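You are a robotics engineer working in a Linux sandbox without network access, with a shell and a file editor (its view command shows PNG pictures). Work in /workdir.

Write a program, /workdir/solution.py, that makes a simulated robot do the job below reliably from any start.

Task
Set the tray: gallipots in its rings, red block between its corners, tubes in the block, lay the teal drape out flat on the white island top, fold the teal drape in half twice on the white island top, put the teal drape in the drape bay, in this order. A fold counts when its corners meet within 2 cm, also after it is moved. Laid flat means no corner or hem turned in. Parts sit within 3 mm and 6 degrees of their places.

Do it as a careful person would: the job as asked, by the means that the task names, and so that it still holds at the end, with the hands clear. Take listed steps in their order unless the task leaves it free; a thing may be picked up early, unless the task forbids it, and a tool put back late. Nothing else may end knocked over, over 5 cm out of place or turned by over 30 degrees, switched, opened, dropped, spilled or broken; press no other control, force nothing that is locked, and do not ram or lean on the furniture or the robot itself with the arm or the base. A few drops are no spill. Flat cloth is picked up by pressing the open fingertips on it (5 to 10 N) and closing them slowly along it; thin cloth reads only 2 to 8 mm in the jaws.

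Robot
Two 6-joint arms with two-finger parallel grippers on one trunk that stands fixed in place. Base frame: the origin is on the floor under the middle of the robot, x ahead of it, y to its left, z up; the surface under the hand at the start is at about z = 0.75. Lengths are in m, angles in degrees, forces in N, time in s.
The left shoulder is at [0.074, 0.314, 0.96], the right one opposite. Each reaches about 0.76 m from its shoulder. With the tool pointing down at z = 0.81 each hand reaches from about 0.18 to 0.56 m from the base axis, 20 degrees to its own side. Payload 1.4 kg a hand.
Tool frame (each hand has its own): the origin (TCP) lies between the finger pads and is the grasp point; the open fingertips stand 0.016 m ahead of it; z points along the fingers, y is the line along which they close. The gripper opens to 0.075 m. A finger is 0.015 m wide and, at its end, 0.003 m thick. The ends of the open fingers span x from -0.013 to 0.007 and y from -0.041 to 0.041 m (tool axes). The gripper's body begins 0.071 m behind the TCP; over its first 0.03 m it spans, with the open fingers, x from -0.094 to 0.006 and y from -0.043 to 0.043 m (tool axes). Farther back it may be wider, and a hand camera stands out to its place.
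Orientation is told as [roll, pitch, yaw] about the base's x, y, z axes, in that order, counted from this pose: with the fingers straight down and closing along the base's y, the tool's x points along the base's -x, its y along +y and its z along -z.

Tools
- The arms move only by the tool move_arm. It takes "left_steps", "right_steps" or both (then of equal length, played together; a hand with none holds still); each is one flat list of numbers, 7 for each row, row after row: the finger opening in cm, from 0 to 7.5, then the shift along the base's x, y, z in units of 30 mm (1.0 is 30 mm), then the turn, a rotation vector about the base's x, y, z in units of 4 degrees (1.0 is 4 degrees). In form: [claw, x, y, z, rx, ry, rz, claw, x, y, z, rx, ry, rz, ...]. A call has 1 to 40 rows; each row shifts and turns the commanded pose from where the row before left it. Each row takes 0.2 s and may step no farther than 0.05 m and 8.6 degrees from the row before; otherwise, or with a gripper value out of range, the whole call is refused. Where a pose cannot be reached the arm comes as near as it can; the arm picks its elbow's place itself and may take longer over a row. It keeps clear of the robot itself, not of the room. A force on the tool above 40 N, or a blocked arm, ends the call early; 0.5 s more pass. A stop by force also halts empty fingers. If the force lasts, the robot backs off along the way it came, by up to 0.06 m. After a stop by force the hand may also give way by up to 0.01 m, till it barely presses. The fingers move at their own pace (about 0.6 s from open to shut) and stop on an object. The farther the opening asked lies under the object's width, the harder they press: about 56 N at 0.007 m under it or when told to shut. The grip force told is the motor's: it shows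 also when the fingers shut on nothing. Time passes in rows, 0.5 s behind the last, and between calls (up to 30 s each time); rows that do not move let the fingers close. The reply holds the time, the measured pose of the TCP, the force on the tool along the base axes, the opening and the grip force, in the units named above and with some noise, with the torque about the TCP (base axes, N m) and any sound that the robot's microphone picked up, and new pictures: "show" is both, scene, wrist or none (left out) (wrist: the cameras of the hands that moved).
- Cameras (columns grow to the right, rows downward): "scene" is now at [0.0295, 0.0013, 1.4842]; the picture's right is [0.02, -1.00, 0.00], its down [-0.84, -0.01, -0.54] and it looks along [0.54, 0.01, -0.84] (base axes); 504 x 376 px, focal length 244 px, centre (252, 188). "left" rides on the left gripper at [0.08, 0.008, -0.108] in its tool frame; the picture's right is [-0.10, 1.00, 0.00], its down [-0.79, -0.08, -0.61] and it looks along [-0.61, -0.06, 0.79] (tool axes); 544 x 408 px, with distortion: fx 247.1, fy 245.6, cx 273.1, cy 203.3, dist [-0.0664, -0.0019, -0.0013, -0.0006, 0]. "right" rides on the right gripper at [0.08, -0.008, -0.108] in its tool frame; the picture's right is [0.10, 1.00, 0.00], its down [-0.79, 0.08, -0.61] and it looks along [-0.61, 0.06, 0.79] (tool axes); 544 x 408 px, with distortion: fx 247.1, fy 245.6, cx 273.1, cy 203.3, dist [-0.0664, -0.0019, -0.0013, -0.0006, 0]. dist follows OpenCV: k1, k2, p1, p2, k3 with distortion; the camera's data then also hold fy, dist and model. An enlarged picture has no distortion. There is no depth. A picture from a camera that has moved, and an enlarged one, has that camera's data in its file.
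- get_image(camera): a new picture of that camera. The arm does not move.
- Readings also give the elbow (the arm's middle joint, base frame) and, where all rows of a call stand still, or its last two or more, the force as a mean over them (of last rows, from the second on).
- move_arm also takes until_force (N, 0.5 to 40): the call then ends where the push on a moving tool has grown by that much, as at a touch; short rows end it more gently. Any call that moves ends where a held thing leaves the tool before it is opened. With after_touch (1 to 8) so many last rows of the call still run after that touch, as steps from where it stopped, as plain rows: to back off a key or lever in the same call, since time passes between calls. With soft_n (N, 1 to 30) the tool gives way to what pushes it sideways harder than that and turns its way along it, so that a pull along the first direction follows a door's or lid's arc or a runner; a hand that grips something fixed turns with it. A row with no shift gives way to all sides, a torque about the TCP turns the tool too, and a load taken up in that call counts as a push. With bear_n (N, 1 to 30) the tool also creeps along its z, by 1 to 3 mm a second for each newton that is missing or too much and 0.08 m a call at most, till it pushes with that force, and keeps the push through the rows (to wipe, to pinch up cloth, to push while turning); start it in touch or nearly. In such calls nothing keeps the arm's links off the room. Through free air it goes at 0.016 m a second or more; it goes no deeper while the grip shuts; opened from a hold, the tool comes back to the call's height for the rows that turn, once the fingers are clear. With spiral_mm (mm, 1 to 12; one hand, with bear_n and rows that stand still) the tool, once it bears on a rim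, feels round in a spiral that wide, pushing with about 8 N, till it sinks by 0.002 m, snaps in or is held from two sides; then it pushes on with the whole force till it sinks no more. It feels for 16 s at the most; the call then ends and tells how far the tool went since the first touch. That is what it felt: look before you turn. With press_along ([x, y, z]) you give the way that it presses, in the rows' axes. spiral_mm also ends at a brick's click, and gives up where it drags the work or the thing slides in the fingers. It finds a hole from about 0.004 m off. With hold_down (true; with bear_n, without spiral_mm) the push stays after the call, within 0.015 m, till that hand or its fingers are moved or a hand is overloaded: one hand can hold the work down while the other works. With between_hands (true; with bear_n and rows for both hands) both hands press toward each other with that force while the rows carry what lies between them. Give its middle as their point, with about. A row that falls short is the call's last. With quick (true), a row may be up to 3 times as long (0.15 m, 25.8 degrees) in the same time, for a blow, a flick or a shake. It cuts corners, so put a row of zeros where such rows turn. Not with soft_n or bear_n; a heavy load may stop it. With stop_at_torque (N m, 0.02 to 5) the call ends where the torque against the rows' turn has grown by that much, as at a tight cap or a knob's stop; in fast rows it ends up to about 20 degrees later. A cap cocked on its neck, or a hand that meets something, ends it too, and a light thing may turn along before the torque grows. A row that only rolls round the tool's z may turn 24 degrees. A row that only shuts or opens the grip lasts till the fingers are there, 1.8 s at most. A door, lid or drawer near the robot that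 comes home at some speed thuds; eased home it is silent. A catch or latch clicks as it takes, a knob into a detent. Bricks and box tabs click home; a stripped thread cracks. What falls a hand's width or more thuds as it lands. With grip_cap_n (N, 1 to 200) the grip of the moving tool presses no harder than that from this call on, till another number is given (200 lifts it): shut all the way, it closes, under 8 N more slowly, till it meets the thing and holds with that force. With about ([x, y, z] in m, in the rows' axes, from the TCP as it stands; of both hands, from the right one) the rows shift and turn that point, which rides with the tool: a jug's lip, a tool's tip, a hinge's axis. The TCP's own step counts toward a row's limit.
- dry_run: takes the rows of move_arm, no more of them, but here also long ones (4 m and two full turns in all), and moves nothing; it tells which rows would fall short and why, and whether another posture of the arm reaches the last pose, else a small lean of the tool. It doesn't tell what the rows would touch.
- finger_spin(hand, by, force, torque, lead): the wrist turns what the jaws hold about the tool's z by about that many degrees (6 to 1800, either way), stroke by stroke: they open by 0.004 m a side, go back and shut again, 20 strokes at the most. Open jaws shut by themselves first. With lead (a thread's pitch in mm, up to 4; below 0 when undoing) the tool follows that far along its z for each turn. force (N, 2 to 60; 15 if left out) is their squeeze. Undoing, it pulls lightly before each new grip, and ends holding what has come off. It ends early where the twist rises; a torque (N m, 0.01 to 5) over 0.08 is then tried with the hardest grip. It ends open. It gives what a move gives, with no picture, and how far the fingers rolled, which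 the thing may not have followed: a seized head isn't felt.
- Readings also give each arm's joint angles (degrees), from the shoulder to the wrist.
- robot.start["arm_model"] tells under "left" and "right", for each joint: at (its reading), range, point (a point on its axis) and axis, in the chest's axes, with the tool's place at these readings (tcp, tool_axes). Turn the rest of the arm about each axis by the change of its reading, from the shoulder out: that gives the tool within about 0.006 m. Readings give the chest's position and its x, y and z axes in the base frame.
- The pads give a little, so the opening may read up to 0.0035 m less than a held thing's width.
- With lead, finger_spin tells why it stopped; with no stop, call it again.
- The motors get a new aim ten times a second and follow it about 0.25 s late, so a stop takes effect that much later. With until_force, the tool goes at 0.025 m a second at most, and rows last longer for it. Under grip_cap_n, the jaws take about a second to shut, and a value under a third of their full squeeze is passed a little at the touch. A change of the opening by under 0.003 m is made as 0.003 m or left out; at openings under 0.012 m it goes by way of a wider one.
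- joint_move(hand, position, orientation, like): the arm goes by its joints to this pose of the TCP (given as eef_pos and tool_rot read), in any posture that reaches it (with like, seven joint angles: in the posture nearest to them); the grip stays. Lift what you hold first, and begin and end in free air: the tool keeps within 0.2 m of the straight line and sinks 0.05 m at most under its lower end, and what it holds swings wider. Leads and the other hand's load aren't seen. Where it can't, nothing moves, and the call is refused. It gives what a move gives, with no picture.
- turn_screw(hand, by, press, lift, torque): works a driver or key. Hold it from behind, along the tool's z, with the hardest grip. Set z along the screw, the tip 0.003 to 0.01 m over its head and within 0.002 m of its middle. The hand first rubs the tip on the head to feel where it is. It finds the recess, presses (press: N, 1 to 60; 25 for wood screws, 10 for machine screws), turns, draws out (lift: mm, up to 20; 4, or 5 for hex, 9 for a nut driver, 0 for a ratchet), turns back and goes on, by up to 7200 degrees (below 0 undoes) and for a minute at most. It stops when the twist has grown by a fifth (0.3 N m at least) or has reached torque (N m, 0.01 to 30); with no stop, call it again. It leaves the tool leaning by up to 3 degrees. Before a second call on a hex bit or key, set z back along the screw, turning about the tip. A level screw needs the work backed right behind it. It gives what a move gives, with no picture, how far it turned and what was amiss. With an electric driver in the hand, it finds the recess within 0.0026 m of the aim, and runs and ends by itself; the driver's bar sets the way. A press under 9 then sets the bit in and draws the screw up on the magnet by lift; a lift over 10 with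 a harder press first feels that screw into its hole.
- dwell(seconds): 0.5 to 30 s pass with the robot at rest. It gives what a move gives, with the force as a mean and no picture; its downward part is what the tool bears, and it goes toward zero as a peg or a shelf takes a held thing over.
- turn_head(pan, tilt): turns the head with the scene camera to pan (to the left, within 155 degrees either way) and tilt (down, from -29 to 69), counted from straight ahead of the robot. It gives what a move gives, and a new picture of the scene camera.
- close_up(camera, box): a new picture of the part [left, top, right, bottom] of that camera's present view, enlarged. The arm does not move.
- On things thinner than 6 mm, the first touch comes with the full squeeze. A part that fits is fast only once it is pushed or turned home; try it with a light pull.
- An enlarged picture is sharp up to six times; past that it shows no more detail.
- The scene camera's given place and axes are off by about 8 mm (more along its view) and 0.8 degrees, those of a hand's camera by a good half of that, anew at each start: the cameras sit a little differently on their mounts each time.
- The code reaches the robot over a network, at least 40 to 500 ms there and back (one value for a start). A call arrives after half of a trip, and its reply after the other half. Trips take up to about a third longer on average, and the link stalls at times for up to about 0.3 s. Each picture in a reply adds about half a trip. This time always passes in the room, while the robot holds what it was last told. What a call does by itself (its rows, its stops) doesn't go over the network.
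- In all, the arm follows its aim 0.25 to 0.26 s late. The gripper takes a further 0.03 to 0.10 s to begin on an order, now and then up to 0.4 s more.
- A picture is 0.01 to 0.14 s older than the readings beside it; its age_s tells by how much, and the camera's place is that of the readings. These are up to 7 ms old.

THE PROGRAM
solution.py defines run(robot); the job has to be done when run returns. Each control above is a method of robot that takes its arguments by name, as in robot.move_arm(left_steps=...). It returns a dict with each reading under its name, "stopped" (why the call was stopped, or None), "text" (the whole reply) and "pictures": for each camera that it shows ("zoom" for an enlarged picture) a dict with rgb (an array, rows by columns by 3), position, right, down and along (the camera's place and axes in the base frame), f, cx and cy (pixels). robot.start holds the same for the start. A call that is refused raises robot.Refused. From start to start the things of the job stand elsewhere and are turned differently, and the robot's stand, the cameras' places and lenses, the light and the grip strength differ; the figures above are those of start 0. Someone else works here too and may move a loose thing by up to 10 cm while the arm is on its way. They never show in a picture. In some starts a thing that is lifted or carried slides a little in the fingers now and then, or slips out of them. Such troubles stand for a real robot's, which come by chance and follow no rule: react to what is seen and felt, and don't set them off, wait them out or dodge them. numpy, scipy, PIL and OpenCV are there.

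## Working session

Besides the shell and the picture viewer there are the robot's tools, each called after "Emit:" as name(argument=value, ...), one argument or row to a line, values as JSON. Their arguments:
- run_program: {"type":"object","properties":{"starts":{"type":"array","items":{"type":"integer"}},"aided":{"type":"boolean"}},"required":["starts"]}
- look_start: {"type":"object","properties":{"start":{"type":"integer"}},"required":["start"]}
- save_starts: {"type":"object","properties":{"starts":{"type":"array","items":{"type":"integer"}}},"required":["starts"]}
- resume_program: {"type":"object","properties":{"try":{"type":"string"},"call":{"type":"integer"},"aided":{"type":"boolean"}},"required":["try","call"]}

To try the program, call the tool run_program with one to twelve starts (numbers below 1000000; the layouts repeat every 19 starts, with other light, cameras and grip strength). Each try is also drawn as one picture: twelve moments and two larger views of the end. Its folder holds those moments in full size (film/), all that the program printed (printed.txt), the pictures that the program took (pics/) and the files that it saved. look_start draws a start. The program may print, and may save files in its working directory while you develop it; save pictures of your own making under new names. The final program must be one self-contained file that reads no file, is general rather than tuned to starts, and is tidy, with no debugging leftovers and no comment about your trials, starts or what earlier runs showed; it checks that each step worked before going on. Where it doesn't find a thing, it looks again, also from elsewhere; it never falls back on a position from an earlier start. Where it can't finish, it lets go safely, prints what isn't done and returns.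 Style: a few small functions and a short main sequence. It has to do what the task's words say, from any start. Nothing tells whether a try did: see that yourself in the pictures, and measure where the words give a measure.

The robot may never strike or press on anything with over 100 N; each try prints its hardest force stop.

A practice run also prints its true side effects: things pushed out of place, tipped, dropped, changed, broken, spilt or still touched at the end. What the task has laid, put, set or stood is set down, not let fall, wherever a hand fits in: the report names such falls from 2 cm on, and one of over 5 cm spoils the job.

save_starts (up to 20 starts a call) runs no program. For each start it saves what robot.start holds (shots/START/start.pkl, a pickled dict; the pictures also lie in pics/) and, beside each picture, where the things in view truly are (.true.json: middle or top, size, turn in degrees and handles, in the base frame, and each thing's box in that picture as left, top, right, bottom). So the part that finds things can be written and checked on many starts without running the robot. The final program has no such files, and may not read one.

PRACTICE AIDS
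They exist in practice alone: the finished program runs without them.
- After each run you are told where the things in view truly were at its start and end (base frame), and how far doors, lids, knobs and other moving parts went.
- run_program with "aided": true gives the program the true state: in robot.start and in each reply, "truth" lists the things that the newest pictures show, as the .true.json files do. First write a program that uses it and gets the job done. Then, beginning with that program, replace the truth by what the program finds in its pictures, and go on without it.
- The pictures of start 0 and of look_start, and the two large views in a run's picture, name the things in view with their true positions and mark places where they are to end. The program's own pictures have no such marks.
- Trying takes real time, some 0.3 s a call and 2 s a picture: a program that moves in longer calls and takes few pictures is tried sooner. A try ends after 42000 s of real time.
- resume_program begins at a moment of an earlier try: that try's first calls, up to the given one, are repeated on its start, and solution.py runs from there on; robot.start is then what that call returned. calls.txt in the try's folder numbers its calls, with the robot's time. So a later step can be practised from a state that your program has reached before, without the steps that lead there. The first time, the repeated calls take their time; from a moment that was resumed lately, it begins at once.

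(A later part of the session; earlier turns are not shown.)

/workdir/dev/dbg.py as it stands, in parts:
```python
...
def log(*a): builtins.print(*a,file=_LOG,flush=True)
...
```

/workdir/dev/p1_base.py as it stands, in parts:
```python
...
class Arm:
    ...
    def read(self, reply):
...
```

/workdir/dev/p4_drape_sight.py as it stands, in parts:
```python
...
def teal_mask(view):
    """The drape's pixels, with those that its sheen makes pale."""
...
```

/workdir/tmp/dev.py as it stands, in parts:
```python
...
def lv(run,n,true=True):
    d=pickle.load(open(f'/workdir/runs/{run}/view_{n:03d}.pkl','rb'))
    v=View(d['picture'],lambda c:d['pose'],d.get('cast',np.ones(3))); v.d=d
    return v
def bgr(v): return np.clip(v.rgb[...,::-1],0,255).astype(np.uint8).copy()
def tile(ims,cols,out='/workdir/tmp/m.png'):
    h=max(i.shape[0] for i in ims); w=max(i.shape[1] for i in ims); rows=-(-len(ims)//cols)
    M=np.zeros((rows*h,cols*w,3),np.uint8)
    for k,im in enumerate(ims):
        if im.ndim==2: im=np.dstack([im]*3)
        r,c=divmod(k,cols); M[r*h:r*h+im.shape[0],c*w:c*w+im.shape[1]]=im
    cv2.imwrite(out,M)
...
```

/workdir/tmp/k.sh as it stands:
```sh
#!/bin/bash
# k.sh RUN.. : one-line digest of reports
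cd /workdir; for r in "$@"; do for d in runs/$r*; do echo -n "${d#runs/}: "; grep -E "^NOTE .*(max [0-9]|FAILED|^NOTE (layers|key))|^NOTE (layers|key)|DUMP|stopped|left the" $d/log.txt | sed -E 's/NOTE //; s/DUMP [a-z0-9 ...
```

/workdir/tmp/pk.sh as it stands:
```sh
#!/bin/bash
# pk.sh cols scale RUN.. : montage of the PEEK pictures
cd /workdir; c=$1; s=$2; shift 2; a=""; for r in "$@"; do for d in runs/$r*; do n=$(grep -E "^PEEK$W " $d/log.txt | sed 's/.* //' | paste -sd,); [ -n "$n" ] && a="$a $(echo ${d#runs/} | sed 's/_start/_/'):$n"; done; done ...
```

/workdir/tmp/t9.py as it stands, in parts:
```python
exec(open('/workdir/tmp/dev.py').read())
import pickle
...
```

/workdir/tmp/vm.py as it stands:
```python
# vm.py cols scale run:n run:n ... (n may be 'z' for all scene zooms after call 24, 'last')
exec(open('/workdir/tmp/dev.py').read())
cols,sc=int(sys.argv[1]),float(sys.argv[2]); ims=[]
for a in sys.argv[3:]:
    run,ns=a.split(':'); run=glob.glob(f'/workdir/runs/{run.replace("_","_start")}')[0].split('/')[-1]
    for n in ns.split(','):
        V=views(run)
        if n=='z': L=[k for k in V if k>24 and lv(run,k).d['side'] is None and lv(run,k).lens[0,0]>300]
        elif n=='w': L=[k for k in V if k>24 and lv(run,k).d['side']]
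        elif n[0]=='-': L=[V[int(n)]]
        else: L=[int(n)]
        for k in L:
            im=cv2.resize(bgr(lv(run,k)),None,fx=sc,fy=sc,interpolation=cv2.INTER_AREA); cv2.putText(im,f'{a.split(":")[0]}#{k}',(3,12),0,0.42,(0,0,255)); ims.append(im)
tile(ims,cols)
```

Emit:
run_program(
  starts=[0,2,3,10,11,14],
  aided=true,
)

```text
start 0: the program ran to its end; ended at 350 s after 190 calls; force stops 0; side effects: none; picture: runs/078_start0/film.png
truly, at the start (base frame, m): steel gallipot middle [0.287, 0.375, 0.765], turned -32.0 degrees; steel gallipot middle [0.36, 0.375, 0.765], turned -90.0 degrees; red tube block middle [0.425, 0.362, 0.764], turned -100.0 degrees; flushing tube middle [0.519, 0.37, 0.794], turned -107.0 degrees; flushing tube middle [0.561, 0.357, 0.794], turned -107.0 degrees; teal drape middle [0.434, -0.245, 0.756], its own corners [[0.354, -0.088, 0.751], [0.28, -0.433, 0.751], [0.496, -0.38, 0.751], [0.569, -0.05, 0.751]], 48% lying open; white island top top [0.475, -0.165, 0.75], turned -90.0 degrees; drape bay top [0.486, 0.18, 0.754], turned -90.0 degrees; transfer tray middle [0.428, 0.18, 0.76], turned -90.0 degrees; island labels drawer middle [0.36, 0.115, 0.617], slid to 0.0 (shut 0.0, open 0.361); white tube stand middle [0.54, 0.363, 0.763], turned -107.0 degrees
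truly, at the end (base frame, m): steel gallipot middle [0.287, 0.375, 0.765], turned -32.0 degrees; steel gallipot middle [0.36, 0.375, 0.765], turned -90.0 degrees; red tube block middle [0.425, 0.362, 0.764], turned -100.0 degrees; flushing tube middle [0.519, 0.37, 0.794], turned -107.0 degrees; flushing tube middle [0.561, 0.357, 0.794], turned -107.0 degrees; teal drape middle [0.404, -0.147, 0.758], its own corners [[0.488, -0.232, 0.754], [0.504, -0.233, 0.775], [0.492, -0.233, 0.786], [0.483, -0.239, 0.751]], 25% lying open; white island top top [0.475, -0.165, 0.75], turned -90.0 degrees; drape bay top [0.486, 0.18, 0.754], turned -90.0 degrees; island denuding drawer middle [0.36, -0.495, 0.617], slid to 0.0 (shut 0.0, open 0.361); yellow carry incubator lid middle [0.329, -0.905, 0.913], turned to -0.0 degrees (shut 0.0, open 95.0); yellow carry incubator middle [0.34, -0.905, 0.838], turned 90.0 degrees; white tube stand middle [0.54, 0.363, 0.763], turned -107.0 degrees
truly, parts that move: island labels drawer slides from 0 (shut) to 361 (open) mm: 0 at the start, 0 to 0 on the way, 0 at the end; island denuding drawer slides from 0 (shut) to 361 (open) mm: 0 at the start, 0 to 0 on the way, 0 at the end; yellow carry incubator lid turns from 0 (shut) to 95 (open) degrees: -0 at the start, -0 to -0 on the way, -0 at the end; island tissue drawer slides from 0 (shut) to 361 (open) mm: 0 at the start, 0 to 0 on the way, 0 at the end; yellow carry incubator power switch turns from -11 (shut) to 11 (open) degrees: -11 at the start, -11 to -11 on the way, -11 at the end; island fourth cable flap turns from 0 (shut) to 95 (open) degrees: -0 at the start, -0 to -0 on the way, -0 at the end; island blocks drawer slides from 0 (shut) to 361 (open) mm: 0 at the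 start, 0 to 0 on the way, 0 at the end

start 2: the program ran to its end; ended at 333 s after 192 calls; force stops 0; side effects: none; picture: runs/078_start2/film.png
truly, at the start (base frame, m): steel gallipot middle [0.286, 0.352, 0.765], turned -104.0 degrees; steel gallipot middle [0.37, 0.327, 0.765], turned -84.0 degrees; red tube block middle [0.484, 0.326, 0.764], turned -111.0 degrees; flushing tube middle [0.573, 0.314, 0.794], turned -62.0 degrees; flushing tube middle [0.612, 0.335, 0.794], turned -62.0 degrees; teal drape middle [0.353, -0.274, 0.756], its own corners [[0.236, -0.142, 0.751], [0.249, -0.494, 0.751], [0.446, -0.39, 0.751], [0.435, -0.053, 0.751]], 48% lying open; white island top top [0.475, -0.215, 0.75], turned -90.0 degrees; drape bay top [0.486, 0.13, 0.754], turned -90.0 degrees; transfer tray middle [0.428, 0.13, 0.76], turned -90.0 degrees; island labels drawer middle [0.36, 0.065, 0.617], slid to 0.0 (shut 0.0, open 0.361); white tube stand middle [0.593, 0.324, 0.763], turned -62.0 degrees
truly, at the end (base frame, m): steel gallipot middle [0.286, 0.352, 0.765], turned -104.0 degrees; steel gallipot middle [0.37, 0.327, 0.765], turned -84.0 degrees; red tube block middle [0.484, 0.326, 0.764], turned -111.0 degrees; flushing tube middle [0.573, 0.314, 0.794], turned -62.0 degrees; flushing tube middle [0.612, 0.335, 0.794], turned -62.0 degrees; teal drape middle [0.402, -0.186, 0.755], its own corners [[0.48, -0.281, 0.752], [0.514, -0.275, 0.753], [0.487, -0.275, 0.775], [0.476, -0.278, 0.751]], 29% lying open; white island top top [0.475, -0.215, 0.75], turned -90.0 degrees; drape bay top [0.486, 0.13, 0.754], turned -90.0 degrees; island denuding drawer middle [0.36, -0.545, 0.617], slid to 0.0 (shut 0.0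, open 0.361)
truly, parts that move: island labels drawer slides from 0 (shut) to 361 (open) mm: 0 at the start, 0 to 0 on the way, 0 at the end; island denuding drawer slides from 0 (shut) to 361 (open) mm: 0 at the start, 0 to 0 on the way, 0 at the end; yellow carry incubator lid turns from 0 (shut) to 95 (open) degrees: -0 at the start, -0 to -0 on the way, -0 at the end; island tissue drawer slides from 0 (shut) to 361 (open) mm: 0 at the start, 0 to 0 on the way, 0 at the end; island blocks drawer slides from 0 (shut) to 361 (open) mm: 0 at the start, 0 to 0 on the way, 0 at the end; island fourth cable flap turns from 0 (shut) to 95 (open) degrees: -0 at the start, -0 to -0 on the way, -0 at the end

start 3: the program ran to its end; ended at 362 s after 169 calls; force stops 0; side effects: et drape is still touched; picture: runs/078_start3/film.png
truly, at the start (base frame, m): steel gallipot middle [0.314, 0.423, 0.765], turned 122.0 degrees; steel gallipot middle [0.399, 0.449, 0.765], turned -63.0 degrees; red tube block middle [0.531, 0.421, 0.764], turned -99.0 degrees; flushing tube middle [0.629, 0.447, 0.794], turned -86.0 degrees; flushing tube middle [0.673, 0.45, 0.794], turned -86.0 degrees; teal drape middle [0.429, -0.178, 0.756], its own corners [[0.363, -0.015, 0.751], [0.259, -0.352, 0.751], [0.479, -0.318, 0.751], [0.58, 0.004, 0.751]], 47% lying open; white island top top [0.525, -0.115, 0.75], turned -90.0 degrees; drape bay top [0.536, 0.23, 0.754], turned -90.0 degrees; transfer tray middle [0.478, 0.23, 0.76], turned -90.0 degrees; island labels drawer middle [0.41, 0.165, 0.617], slid to 0.0 (shut 0.0, open 0.361)
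truly, at the end (base frame, m): steel gallipot middle [0.314, 0.423, 0.765], turned 122.0 degrees; steel gallipot middle [0.399, 0.449, 0.765], turned -63.0 degrees; red tube block middle [0.531, 0.421, 0.764], turned -99.0 degrees; flushing tube middle [0.629, 0.447, 0.794], turned -86.0 degrees; flushing tube middle [0.673, 0.45, 0.794], turned -86.0 degrees; teal drape middle [0.492, -0.064, 0.753], its own corners [[0.676, -0.158, 0.752], [0.337, -0.17, 0.757], [0.337, -0.172, 0.755], [0.672, -0.152, 0.751]], 49% lying open; white island top top [0.525, -0.115, 0.75], turned -90.0 degrees; drape bay top [0.536, 0.23, 0.754], turned -90.0 degrees; transfer tray middle [0.478, 0.23, 0.76], turned -90.0 degrees; island labels drawer middle [0.41, 0.165, 0.617], slid to 0.0 (shut 0.0, open 0.361); island denuding drawer middle [0.41, -0.445, 0.617], slid to 0.0 (shut 0.0, open 0.361); island tissue drawer middle [0.402, 0.165, 0.428], slid to 0.0 (shut 0.0, open 0.361); island blocks drawer middle [0.402, -0.445, 0.428], slid to 0.0 (shut 0.0, open 0.361)
truly, parts that move: island labels drawer slides from 0 (shut) to 361 (open) mm: 0 at the start, 0 to 0 on the way, 0 at the end; yellow carry incubator lid turns from 0 (shut) to 95 (open) degrees: -0 at the start, -0 to -0 on the way, -0 at the end; island denuding drawer slides from 0 (shut) to 361 (open) mm: 0 at the start, 0 to 0 on the way, 0 at the end; island tissue drawer slides from 0 (shut) to 361 (open) mm: 0 at the start, 0 to 0 on the way, 0 at the end; island blocks drawer slides from 0 (shut) to 361 (open) mm: 0 at the start, 0 to 0 on the way, 0 at the end; yellow carry incubator latch turns from 0 (shut) to 90 (open) degrees: 0 at the start, 0 to 0 on the way, 0 at the end; yellow carry incubator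 power switch turns from -11 (shut) to 11 (open) degrees: -11 at the start, -11 to -11 on the way, -11 at the end; island fourth cable flap turns from 0 (shut) to 95 (open) degrees: -0 at the start, -0 to -0 on the way, -0 at the end

start 10: the program ran to its end; ended at 344 s after 190 calls; force stops 0; side effects: none; picture: runs/078_start10/film.png
truly, at the start (base frame, m): steel gallipot middle [0.323, 0.312, 0.765], turned 144.0 degrees; steel gallipot middle [0.421, 0.3, 0.765], turned -82.0 degrees; red tube block middle [0.497, 0.337, 0.764], turned -100.0 degrees; flushing tube middle [0.571, 0.342, 0.794], turned -99.0 degrees; flushing tube middle [0.615, 0.335, 0.794], turned -99.0 degrees; teal drape middle [0.485, -0.261, 0.756], its own corners [[0.338, -0.164, 0.751], [0.444, -0.501, 0.751], [0.605, -0.347, 0.751], [0.507, -0.026, 0.751]], 47% lying open; white island top top [0.525, -0.215, 0.75], turned -90.0 degrees; drape bay top [0.536, 0.13, 0.754], turned -90.0 degrees; transfer tray middle [0.478, 0.13, 0.76], turned -90.0 degrees; island labels drawer middle [0.41, 0.065, 0.617], slid to 0.0 (shut 0.0, open 0.361); white tube stand middle [0.593, 0.339, 0.763], turned -99.0 degrees
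truly, at the end (base frame, m): steel gallipot middle [0.323, 0.312, 0.765], turned 144.0 degrees; steel gallipot middle [0.421, 0.3, 0.765], turned -82.0 degrees; red tube block middle [0.497, 0.337, 0.764], turned -100.0 degrees; flushing tube middle [0.571, 0.342, 0.794], turned -99.0 degrees; flushing tube middle [0.615, 0.335, 0.794], turned -99.0 degrees; teal drape middle [0.423, -0.171, 0.756], its own corners [[0.513, -0.258, 0.752], [0.51, -0.261, 0.753], [0.515, -0.261, 0.762], [0.505, -0.272, 0.752]], 26% lying open; white island top top [0.525, -0.215, 0.75], turned -90.0 degrees; drape bay top [0.536, 0.13, 0.754], turned -90.0 degrees; island denuding drawer middle [0.41, -0.545, 0.617], slid to 0.0 (shut 0.0, open 0.361)
truly, parts that move: island labels drawer slides from 0 (shut) to 361 (open) mm: 0 at the start, 0 to 0 on the way, 0 at the end; island denuding drawer slides from 0 (shut) to 361 (open) mm: 0 at the start, 0 to 0 on the way, 0 at the end; island tissue drawer slides from 0 (shut) to 361 (open) mm: 0 at the start, 0 to 0 on the way, 0 at the end; island blocks drawer slides from 0 (shut) to 361 (open) mm: 0 at the start, 0 to 0 on the way, 0 at the end; island fourth cable flap turns from 0 (shut) to 95 (open) degrees: -0 at the start, -0 to -0 on the way, -0 at the end; island third cable flap turns from 0 (shut) to 95 (open) degrees: -0 at the start, -0 to -0 on the way, -0 at the end

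start 11: the program ran to its end; ended at 351 s after 198 calls; force stops 0; side effects: none; picture: runs/078_start11/film.png
truly, at the start (base frame, m): steel gallipot middle [0.26, 0.421, 0.765], turned 161.0 degrees; steel gallipot middle [0.35, 0.411, 0.765], turned -94.0 degrees; red tube block middle [0.465, 0.419, 0.764], turned 109.0 degrees; flushing tube middle [0.581, 0.422, 0.794], turned -111.0 degrees; flushing tube middle [0.623, 0.407, 0.794], turned -111.0 degrees; teal drape middle [0.469, -0.171, 0.756], its own corners [[0.376, -0.021, 0.751], [0.332, -0.371, 0.751], [0.543, -0.3, 0.751], [0.587, 0.035, 0.751]], 47% lying open; white island top top [0.475, -0.115, 0.75], turned -90.0 degrees; drape bay top [0.486, 0.23, 0.754], turned -90.0 degrees; transfer tray middle [0.428, 0.23, 0.76], turned -90.0 degrees; white tube stand middle [0.602, 0.414, 0.763], turned -111.0 degrees; island labels drawer middle [0.36, 0.165, 0.617], slid to 0.0 (shut 0.0, open 0.361)
truly, at the end (base frame, m): steel gallipot middle [0.26, 0.421, 0.765], turned 161.0 degrees; steel gallipot middle [0.35, 0.411, 0.765], turned -94.0 degrees; red tube block middle [0.465, 0.419, 0.764], turned 109.0 degrees; flushing tube middle [0.581, 0.422, 0.794], turned -111.0 degrees; flushing tube middle [0.623, 0.407, 0.794], turned -111.0 degrees; teal drape middle [0.381, -0.068, 0.757], its own corners [[0.509, -0.148, 0.753], [0.473, -0.151, 0.764], [0.246, -0.05, 0.751], [0.503, -0.152, 0.751]], 31% lying open; white island top top [0.475, -0.115, 0.75], turned -90.0 degrees; drape bay top [0.486, 0.23, 0.754], turned -90.0 degrees; yellow carry incubator lid middle [0.329, -0.855, 0.913], turned to -0.0 degrees (shut 0.0, open 95.0); island denuding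 drawer middle [0.36, -0.445, 0.617], slid to 0.0 (shut 0.0, open 0.361); yellow carry incubator middle [0.34, -0.855, 0.838], turned 90.0 degrees; yellow carry incubator latch middle [0.447, -0.855, 0.933], turned to 0.0 degrees (shut 0.0, open 90.0); transfer tray middle [0.428, 0.23, 0.76], turned -90.0 degrees
truly, parts that move: island labels drawer slides from 0 (shut) to 361 (open) mm: 0 at the start, 0 to 0 on the way, 0 at the end; island denuding drawer slides from 0 (shut) to 361 (open) mm: 0 at the start, 0 to 0 on the way, 0 at the end; yellow carry incubator lid turns from 0 (shut) to 95 (open) degrees: -0 at the start, -0 to -0 on the way, -0 at the end; yellow carry incubator latch turns from 0 (shut) to 90 (open) degrees: 0 at the start, 0 to 0 on the way, 0 at the end; island tissue drawer slides from 0 (shut) to 361 (open) mm: 0 at the start, 0 to 0 on the way, 0 at the end; island fourth cable flap turns from 0 (shut) to 95 (open) degrees: -0 at the start, -0 to -0 on the way, -0 at the end; island blocks drawer slides from 0 (shut) to 361 (open) mm: 0 at the start, 0 to 0 on the way, 0 at the end

start 14: the program ran to its end; ended at 413 s after 197 calls; force stops 0; side effects: none; picture: runs/078_start14/film.png
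truly, at the start (base frame, m): steel gallipot middle [0.297, 0.261, 0.765], turned -72.0 degrees; steel gallipot middle [0.381, 0.255, 0.765], turned 105.0 degrees; red tube block middle [0.491, 0.275, 0.764], turned -83.0 degrees; flushing tube middle [0.564, 0.294, 0.794], turned -93.0 degrees; flushing tube middle [0.608, 0.292, 0.794], turned -93.0 degrees; teal drape middle [0.379, -0.332, 0.756], its own corners [[0.26, -0.202, 0.751], [0.279, -0.554, 0.751], [0.473, -0.445, 0.751], [0.458, -0.109, 0.751]], 47% lying open; white island top top [0.475, -0.265, 0.75], turned -90.0 degrees; drape bay top [0.486, 0.08, 0.754], turned -90.0 degrees; transfer tray middle [0.428, 0.08, 0.76], turned -90.0 degrees; island labels drawer middle [0.36, 0.015, 0.617], slid to 0.0 (shut 0.0, open 0.361); white tube stand middle [0.586, 0.293, 0.763], turned -93.0 degrees
truly, at the end (base frame, m): steel gallipot middle [0.297, 0.261, 0.765], turned -72.0 degrees; steel gallipot middle [0.381, 0.255, 0.765], turned 105.0 degrees; red tube block middle [0.491, 0.275, 0.764], turned -83.0 degrees; flushing tube middle [0.564, 0.294, 0.794], turned -93.0 degrees; flushing tube middle [0.608, 0.292, 0.794], turned -93.0 degrees; teal drape middle [0.404, -0.218, 0.756], its own corners [[0.502, -0.297, 0.752], [0.506, -0.297, 0.751], [0.49, -0.294, 0.761], [0.497, -0.299, 0.751]], 27% lying open; white island top top [0.475, -0.265, 0.75], turned -90.0 degrees; drape bay top [0.486, 0.08, 0.754], turned -90.0 degrees; island denuding drawer middle [0.36, -0.595, 0.617], slid to 0.0 (shut 0.0, open 0.361)
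truly, parts that move: island labels drawer slides from 0 (shut) to 361 (open) mm: 0 at the start, 0 to 0 on the way, 0 at the end; island denuding drawer slides from 0 (shut) to 361 (open) mm: 0 at the start, 0 to 0 on the way, 0 at the end; island blocks drawer slides from 0 (shut) to 361 (open) mm: 0 at the start, 0 to 0 on the way, 0 at the end; island third cable flap turns from 0 (shut) to 95 (open) degrees: -0 at the start, -0 to -0 on the way, -0 at the end; island fourth cable flap turns from 0 (shut) to 95 (open) degrees: -0 at the start, -0 to -0 on the way, -0 at the end
```

```bash
cd /workdir; tmp/k.sh 078 | sed 's/key //g'; tmp/pk.sh 8 0.46 078_start{0,10,11,14,2,3}
```

```text
078_start0: @21;flat [[-4 353 0] [5 356 0]] max 356;@56;fold1 [[-26 0 26] [-4 16 13]] max 36;@89;pressed [[-20 1 21] [-4 16 13]] max 29;@124;turned [[3 16 20] [12 10 13]] max 25;@140;gather r 0.0027 lean 42 [13. 13.];BC [6 8 8] AD [5 16];BC [8 10 4] AD [4 12];BC [8 10 3] AD [3 12];BC [8 11 3] AD [3 12];BC [12 -8 -6] AD [4 9];fold2 [[5 7 3] [21 6 24] [9 6 35]] max 36;@185;
078_start10: @21;flat [[6 338 0] [7 357 1]] max 357;@54;fold1 [[-10 4 0] [-13 27 13]] max 32;@93;pressed [[-14 7 0] [-16 27 12]] max 33;@126;turned [[7 13 0] [25 18 12]] max 33;@140;BC [1 8 1] AD [8 13];BC [0 8 0] AD [7 14];BC [1 8 0] AD [7 14];BC [1 8 0] AD [7 14];BC [0 8 0] AD [7 14];fold2 [[8 14 0] [5 11 1] [10 11 10]] max 17;@185;
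078_start11: @21;#39 move_arm t=84.2 stopped in row 2 (right hand): the held thing left the tool; the commanded pose is now the measured one;flat [[0 354 -1] [2 357 1]] max 357;@64;fold1 [[-1 -1 4] [-4 10 12]] max 16;@97;pressed [[-3 0 10] [-3 11 12]] max 16;@130;turned [[1 3 8] [5 6 10]] max 12;@146;BC [35 14 19] AD [3 4];BC [114 -87 138] AD [5 4];BC [185 -88 98] AD [5 4];BC [204 -91 72] AD [5 4];BC [218 -97 39] AD [6 4];fold2 [[6 4 2] [-30 1 13] [-257 102 0]] max 280;@193;
078_start14: @21;flat [[-4 345 0] [-2 356 0]] max 356;@67;fold1 [[-5 6 10] [0 27 13]] max 29;@100;pressed [[-6 7 11] [-2 26 13]] max 29;@133;turned [[6 7 10] [20 5 13]] max 24;@147;BC [1 -16 14] AD [6 3];BC [2 -15 15] AD [4 3];BC [2 -16 13] AD [4 3];BC [3 -16 12] AD [4 3];BC [6 -16 11] AD [4 3];fold2 [[5 2 1] [9 2 0] [-7 5 10]] max 19;@192;
078_start2: @21;flat [[14 353 8] [15 356 0]] max 356;@62;fold1 [[-4 1 4] [9 7 6]] max 12;@95;pressed [[2 0 2] [9 7 6]] max 12;@128;turned [[0 -2 2] [5 -4 7]] max 9;@144;gather r 0.002 lean 42 [11. 15.];BC [6 6 8] AD [0 -2];BC [8 8 3] AD [1 -2];BC [8 8 3] AD [2 -3];BC [7 9 3] AD [2 -3];BC [10 -7 -4] AD [2 -3];fold2 [[4 -3 1] [38 3 2] [11 3 24]] max 38;@187;
078_start3: @23;flat [[3 352 -3] [-1 357 0]] max 357;@64;fold1 [[2 8 2] [12 11 3]] max 16;@99;pressed [[2 7 2] [12 11 3]] max 16;@132;turned [[8 -2 2] [10 -11 3]] max 15;@146;#155 move_arm t=337.9 stopped in row 7 (right hand): the held thing left the tool; the commanded pose is now the measured one;gather r 0.0046 lean 42 [17. 16.];BC [0 2 2] AD [4 -6];FAILED Slipped("the drape's hem was not where it had been seen") 'scoop' 1277 'look_at_hem' 1269;
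```

View /workdir/tmp/m.png

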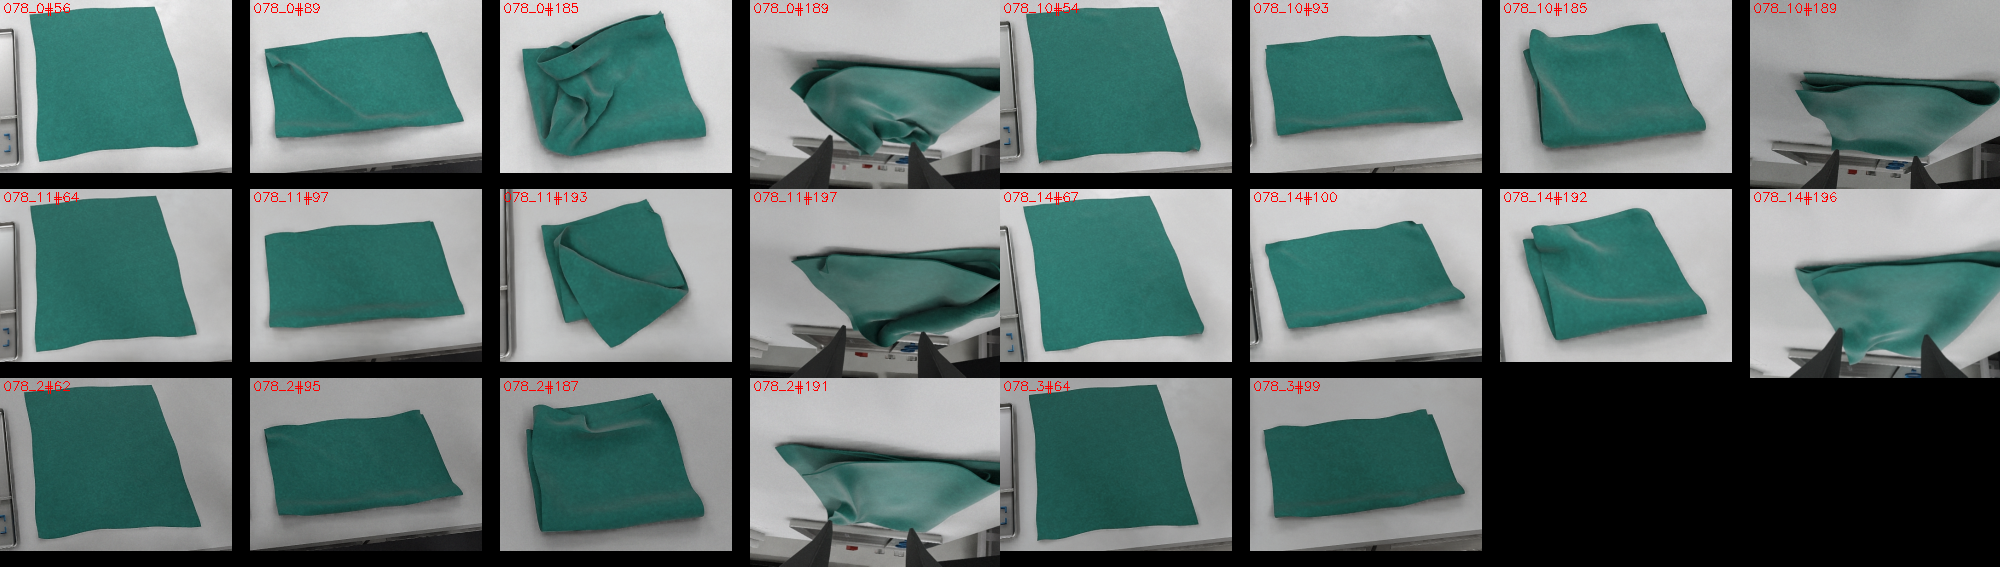

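```bash
cd /workdir; for s in 10 11 14; do sed -n '/DUMP turned at/,/key BC/p' runs/078_start$s/log.txt | tail -9 | cut -c1-190 | grep -v "get_image\|DRAPE"; done; a=""; for s in 10 11 14; do n=$(sed -n '/DUMP turned at/,/key BC/p' runs/078_start$s/log.txt | grep "camera': 'right" | tail -1 | sed 's/#//; s/ .*//'); m=$(grep PEEKW runs/078_start$s/log.txt | sed 's/.* //' | sed -n '1p;2p;5p' | paste -sd,); a="$a 078_$s:$n,$m"; done; python3 tmp/vm.py 4 0.7 $a
```

```text
#147 move_arm t=278.2 | r n=2 at [ 0.3219 -0.2751  0.778 ] err [-2.8  2.3  2.1][ 0.1 -0.7  0.3  0.5 -0.6  0.2] F[-0.3  0.5 -3.9] w=0.0439 g=0.0 
#148 move_arm t=280.3 | r n=7 at [ 0.3221 -0.2803  0.7612] err [-2.4 -2.9 -2.6][-0.   0.2  0.3 -0.3  1.   0.3] F[ 0.5  0.3 19.9] w=0.0437 g=0.0 
NOTE press right -0.0004 lean 30 off -0.0027 J3 140
#149 move_arm t=282.4 | r n=7 at [ 0.3257 -0.2787  0.7598] err [-16.6   1.6  -4.6][0.3 0.6 0.3 2.8 0.3 0.7] F[-4.9 -1.2 19.5] w=0.0021 g=55.5 
#150 move_arm t=283.9 | r n=4 at [ 0.3433 -0.2792  0.7775] err [0.7 1.3 1.7][-0.   0.1 -0.6  0.9 -0.5 -0. ] F[-1.7  1.1 -1.3] w=0.0021 g=55.6 
NOTE scoop right 0.0021 taken 0.0333 reach 0.0154
NOTE key BC [1, 8, 1] AD [8, 13]
#155 move_arm t=285.8 | r n=2 at [ 0.3391 -0.1762  0.7771] err [0.8 0.4 1.4][ 0.  -0.  -0.4  0.6 -0.1 -0.1] F[-1.   0.5 -2.9] w=0.0437 g=0.1 
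#156 move_arm t=287.8 | r n=7 at [ 0.335  -0.1799  0.761 ] err [-3.3 -3.2 -2.9][0.1 0.3 0.2 0.3 1.  0.8] F[ 0.  -0.8 21.5] w=0.0434 g=0.1 
NOTE press right -0.0002 lean 30 off -0.0039 J3 135
#157 move_arm t=289.9 | r n=7 at [ 0.3414 -0.1809  0.7604] err [-13.7  -3.5  -3.2][-0.1 -0.   1.   1.7 -0.2  0.2] F[-5.7 -0.4 22.5] w=0.0048 g=6.3 
#158 move_arm t=291.4 | r n=4 at [ 0.3551 -0.1763  0.7775] err [-0.2  0.9  1.7][ 0.2 -0.5  0.2 -0.   0.1 -0.1] F[-1.9  0.2 -1.9] w=0.0018 g=56.4 
NOTE scoop right 0.0018 taken 0.0321 reach 0.0151
NOTE key BC [35, 14, 19] AD [3, 4]
#154 move_arm t=334.5 | r n=2 at [ 0.3288 -0.3084  0.7735] err [-1.4  0.  -3.8][ 0.   1.  -0.2 -0.   0.  -0.1] F[-0.6  1.2 -4.2] w=0.0435 g=0.0 
#155 move_arm t=336.7 | r n=7 at [ 0.3273 -0.3098  0.7627] err [-3.  -1.4 -2.6][-0.3  0.5  0.2 -0.1  0.1  0.4] F[ 0.8  1.7 19.2] w=0.0429 g=0.2 
NOTE press right -0.0005 lean 18 off -0.0036 J3 137
#156 move_arm t=339.5 | r n=7 at [ 0.3324 -0.3084  0.7622] err [-14.8  -2.1  -3.4][-0.3  0.3  0.5  2.2  0.5  1.1] F[-3.5 -0.6 21.5] w=0.0035 g=6.7 
#157 move_arm t=341.1 | r n=4 at [ 0.3448 -0.3051  0.7772] err [-2.5  1.2  0. ][ 0.2 -0.  -0.1  0.7  0.  -0.1] F[-1.  -0.7 -2.7] w=0.0022 g=51.6 
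NOTE scoop right 0.0022 taken 0.0324 reach 0.0176
NOTE key BC [1, -16, 14] AD [6, 3]
```

View /workdir/tmp/m.png

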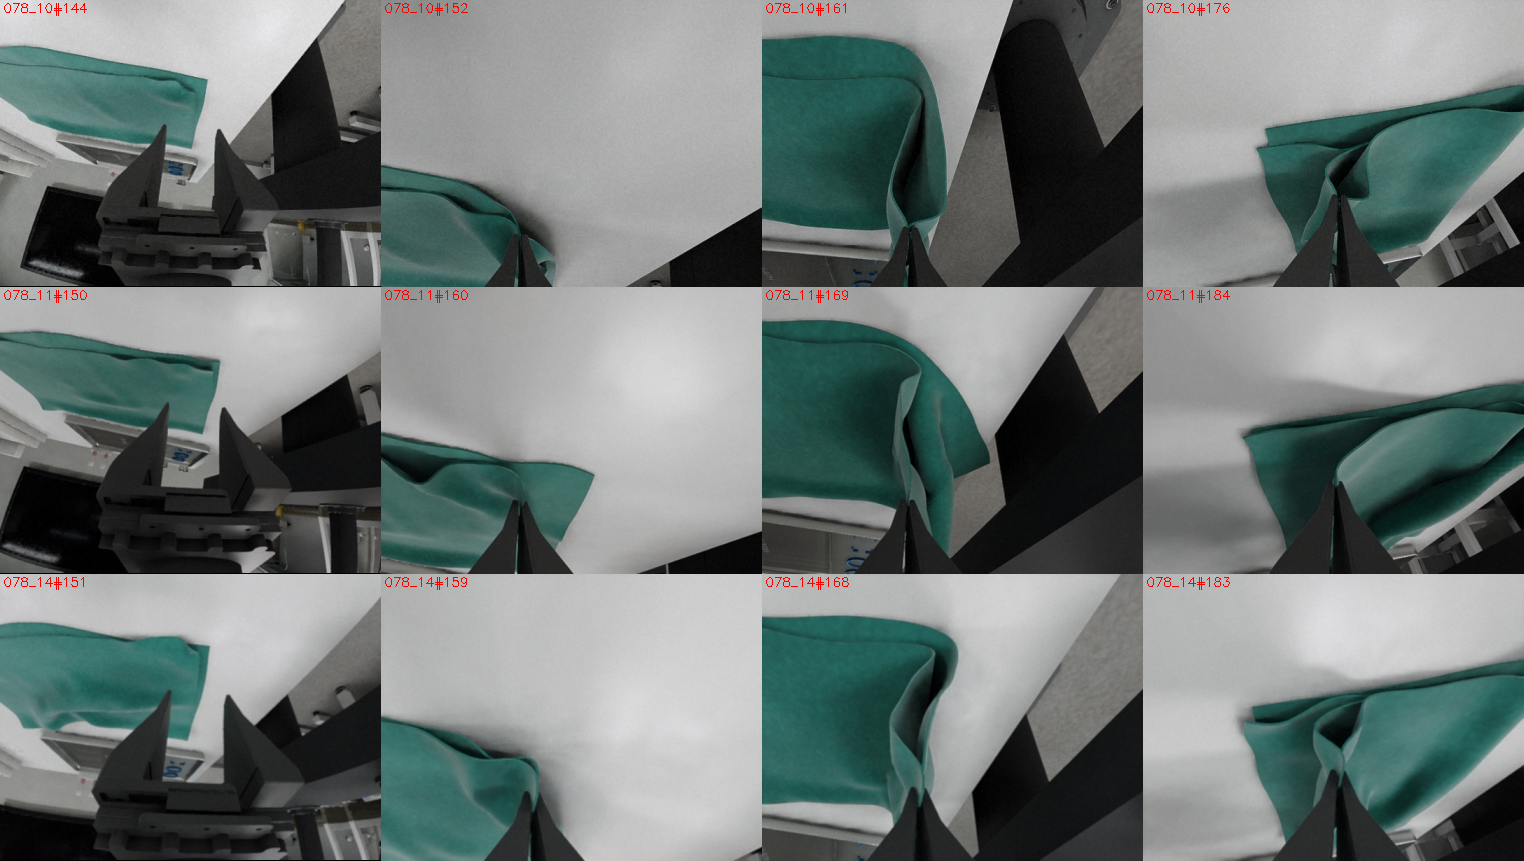

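```bash
cd /workdir && for s in 078_start{0,2,3,10,11,14} 077_start{2,3,10,11,14}; do echo -n "$s: "; grep -B2 -E "NOTE scoop right" runs/$s/log.txt | grep -E "n=[567] |NOTE" | head -4 | sed -E 's/.*err (\[[^]]*\]).*(w=[0-9.]+).*/\1 \2/; s/NOTE scoop right//' | tr -s ' ' | tr '\n' ';'; grep -E "NOTE (flat|fold1)" runs/$s/log.txt | sed 's/NOTE//; s/, / /g' | tr '\n' ';'; echo; done; python3 - <<'E'
exec(open('/workdir/tmp/dev.py').read())
import re
ims=[]
for run in ('078_start10','078_start14','077_start11','078_start11'):
    L=open(f'runs/{run}/log.txt').read(); L=L[L.index('DUMP flat'):]
    n=int(re.search(r"#(\d+) get_image t=None {'camera': 'right'",L).group(1)); v=lv(run,n)
    im=bgr(v); m=teal_mask(v); 
    ims.append(cv2.resize(im[70:230,170:370],None,fx=2.3,fy=2.3,interpolation=cv2.INTER_CUBIC))
tile(ims,4)
E
```

```text
078_start0: [-6.7 4. -0.9] w=0.002; 0.002 taken 0.0266 reach 0.0142;[-7.1 0.2 -0.7] w=0.002; 0.002 taken 0.0271 reach 0.0158; flat [[-4 353 0] [5 356 0]] max 356; fold1 [[-26 0 26] [-4 16 13]] max 36;
078_start2: [-7.6 2.4 -0.4] w=0.0026; 0.0027 taken 0.0266 reach 0.0155;[-5.9 0.4 -0.7] w=0.002; 0.002 taken 0.0269 reach 0.0151; flat [[14 353 8] [15 356 0]] max 356; fold1 [[-4 1 4] [9 7 6]] max 12;
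078_start3: [-8.6 3.7 -1.4] w=0.0027; 0.0027 taken 0.0275 reach 0.0149;[-5.9 1. -1.5] w=0.0021; 0.0021 taken 0.027 reach 0.0148; flat [[3 352 -3] [-1 357 0]] max 357; fold1 [[2 8 2] [12 11 3]] max 16;
078_start10: [-8.3 -2. 0.9] w=0.0018; 0.0018 taken 0.0263 reach 0.0161;[-11. 2.6 -1.6] w=0.0018; 0.0018 taken 0.0271 reach 0.0124; flat [[6 338 0] [7 357 1]] max 357; fold1 [[-10 4 0] [-13 27 13]] max 32;
078_start11: [-10.4 1.8 -0.6] w=0.0002; 0.0 taken 0.0272 reach 0.0128;[-8.8 1.2 -0.7] w=0.0022; 0.0022 taken 0.0317 reach 0.0148; flat [[0 354 -1] [2 357 1]] max 357; fold1 [[-1 -1 4] [-4 10 12]] max 16;
078_start14: [-7.9 5.6 -0.8] w=0.0026; 0.0026 taken 0.026 reach 0.0167;[-7.5 1. -1. ] w=0.0019; 0.0019 taken 0.0255 reach 0.0161; flat [[-4 345 0] [-2 356 0]] max 356; fold1 [[-5 6 10] [0 27 13]] max 29;
077_start2: [-7.9 2.2 -0.5] w=0.002; 0.002 taken 0.0251 reach 0.0156;[-6.9 1.1 -0.5] w=0.0021; 0.0021 taken 0.0258 reach 0.0158; flat [[22 352 6] [22 356 0]] max 356; fold1 [[8 -13 0] [2 -3 5]] max 15;
077_start3: [-10.1 3.7 -1.8] w=0.0025; 0.0025 taken 0.0265 reach 0.014;[-8.3 0.9 -1.6] w=0.0021; 0.0021 taken 0.0252 reach 0.0134; flat [[9 345 6] [5 356 0]] max 356; fold1 [[11 -6 0] [11 -4 3]] max 12;
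077_start10: [-8.9 -0.1 -1.5] w=0.0026; 0.0026 taken 0.0267 reach 0.0157;[-6. 0.4 -1.2] w=0.0021; 0.0021 taken 0.0254 reach 0.0138; flat [[-9 352 -1] [-11 356 0]] max 356; fold1 [[9 -7 8] [3 -2 8]] max 13;
077_start11: [-10. 4.6 -1.3] w=0.0025; 0.0024 taken 0.0256 reach 0.0184;[-8.5 1.5 -0.6] w=0.0019; 0.0019 taken 0.0247 reach 0.0167; flat [[-8 339 10] [-12 357 1]] max 357; fold1 [[9 -5 4] [-5 11 13]] max 17;
077_start14: [-8.1 4. -1.4] w=0.0026; 0.0026 taken 0.0268 reach 0.0167;[-6.6 1.9 -0.9] w=0.0022; 0.0022 taken 0.0262 reach 0.0146; flat [[0 355 0] [-1 357 0]] max 357; fold1 [[2 -12 7] [3 -3 4]] max 14;
```

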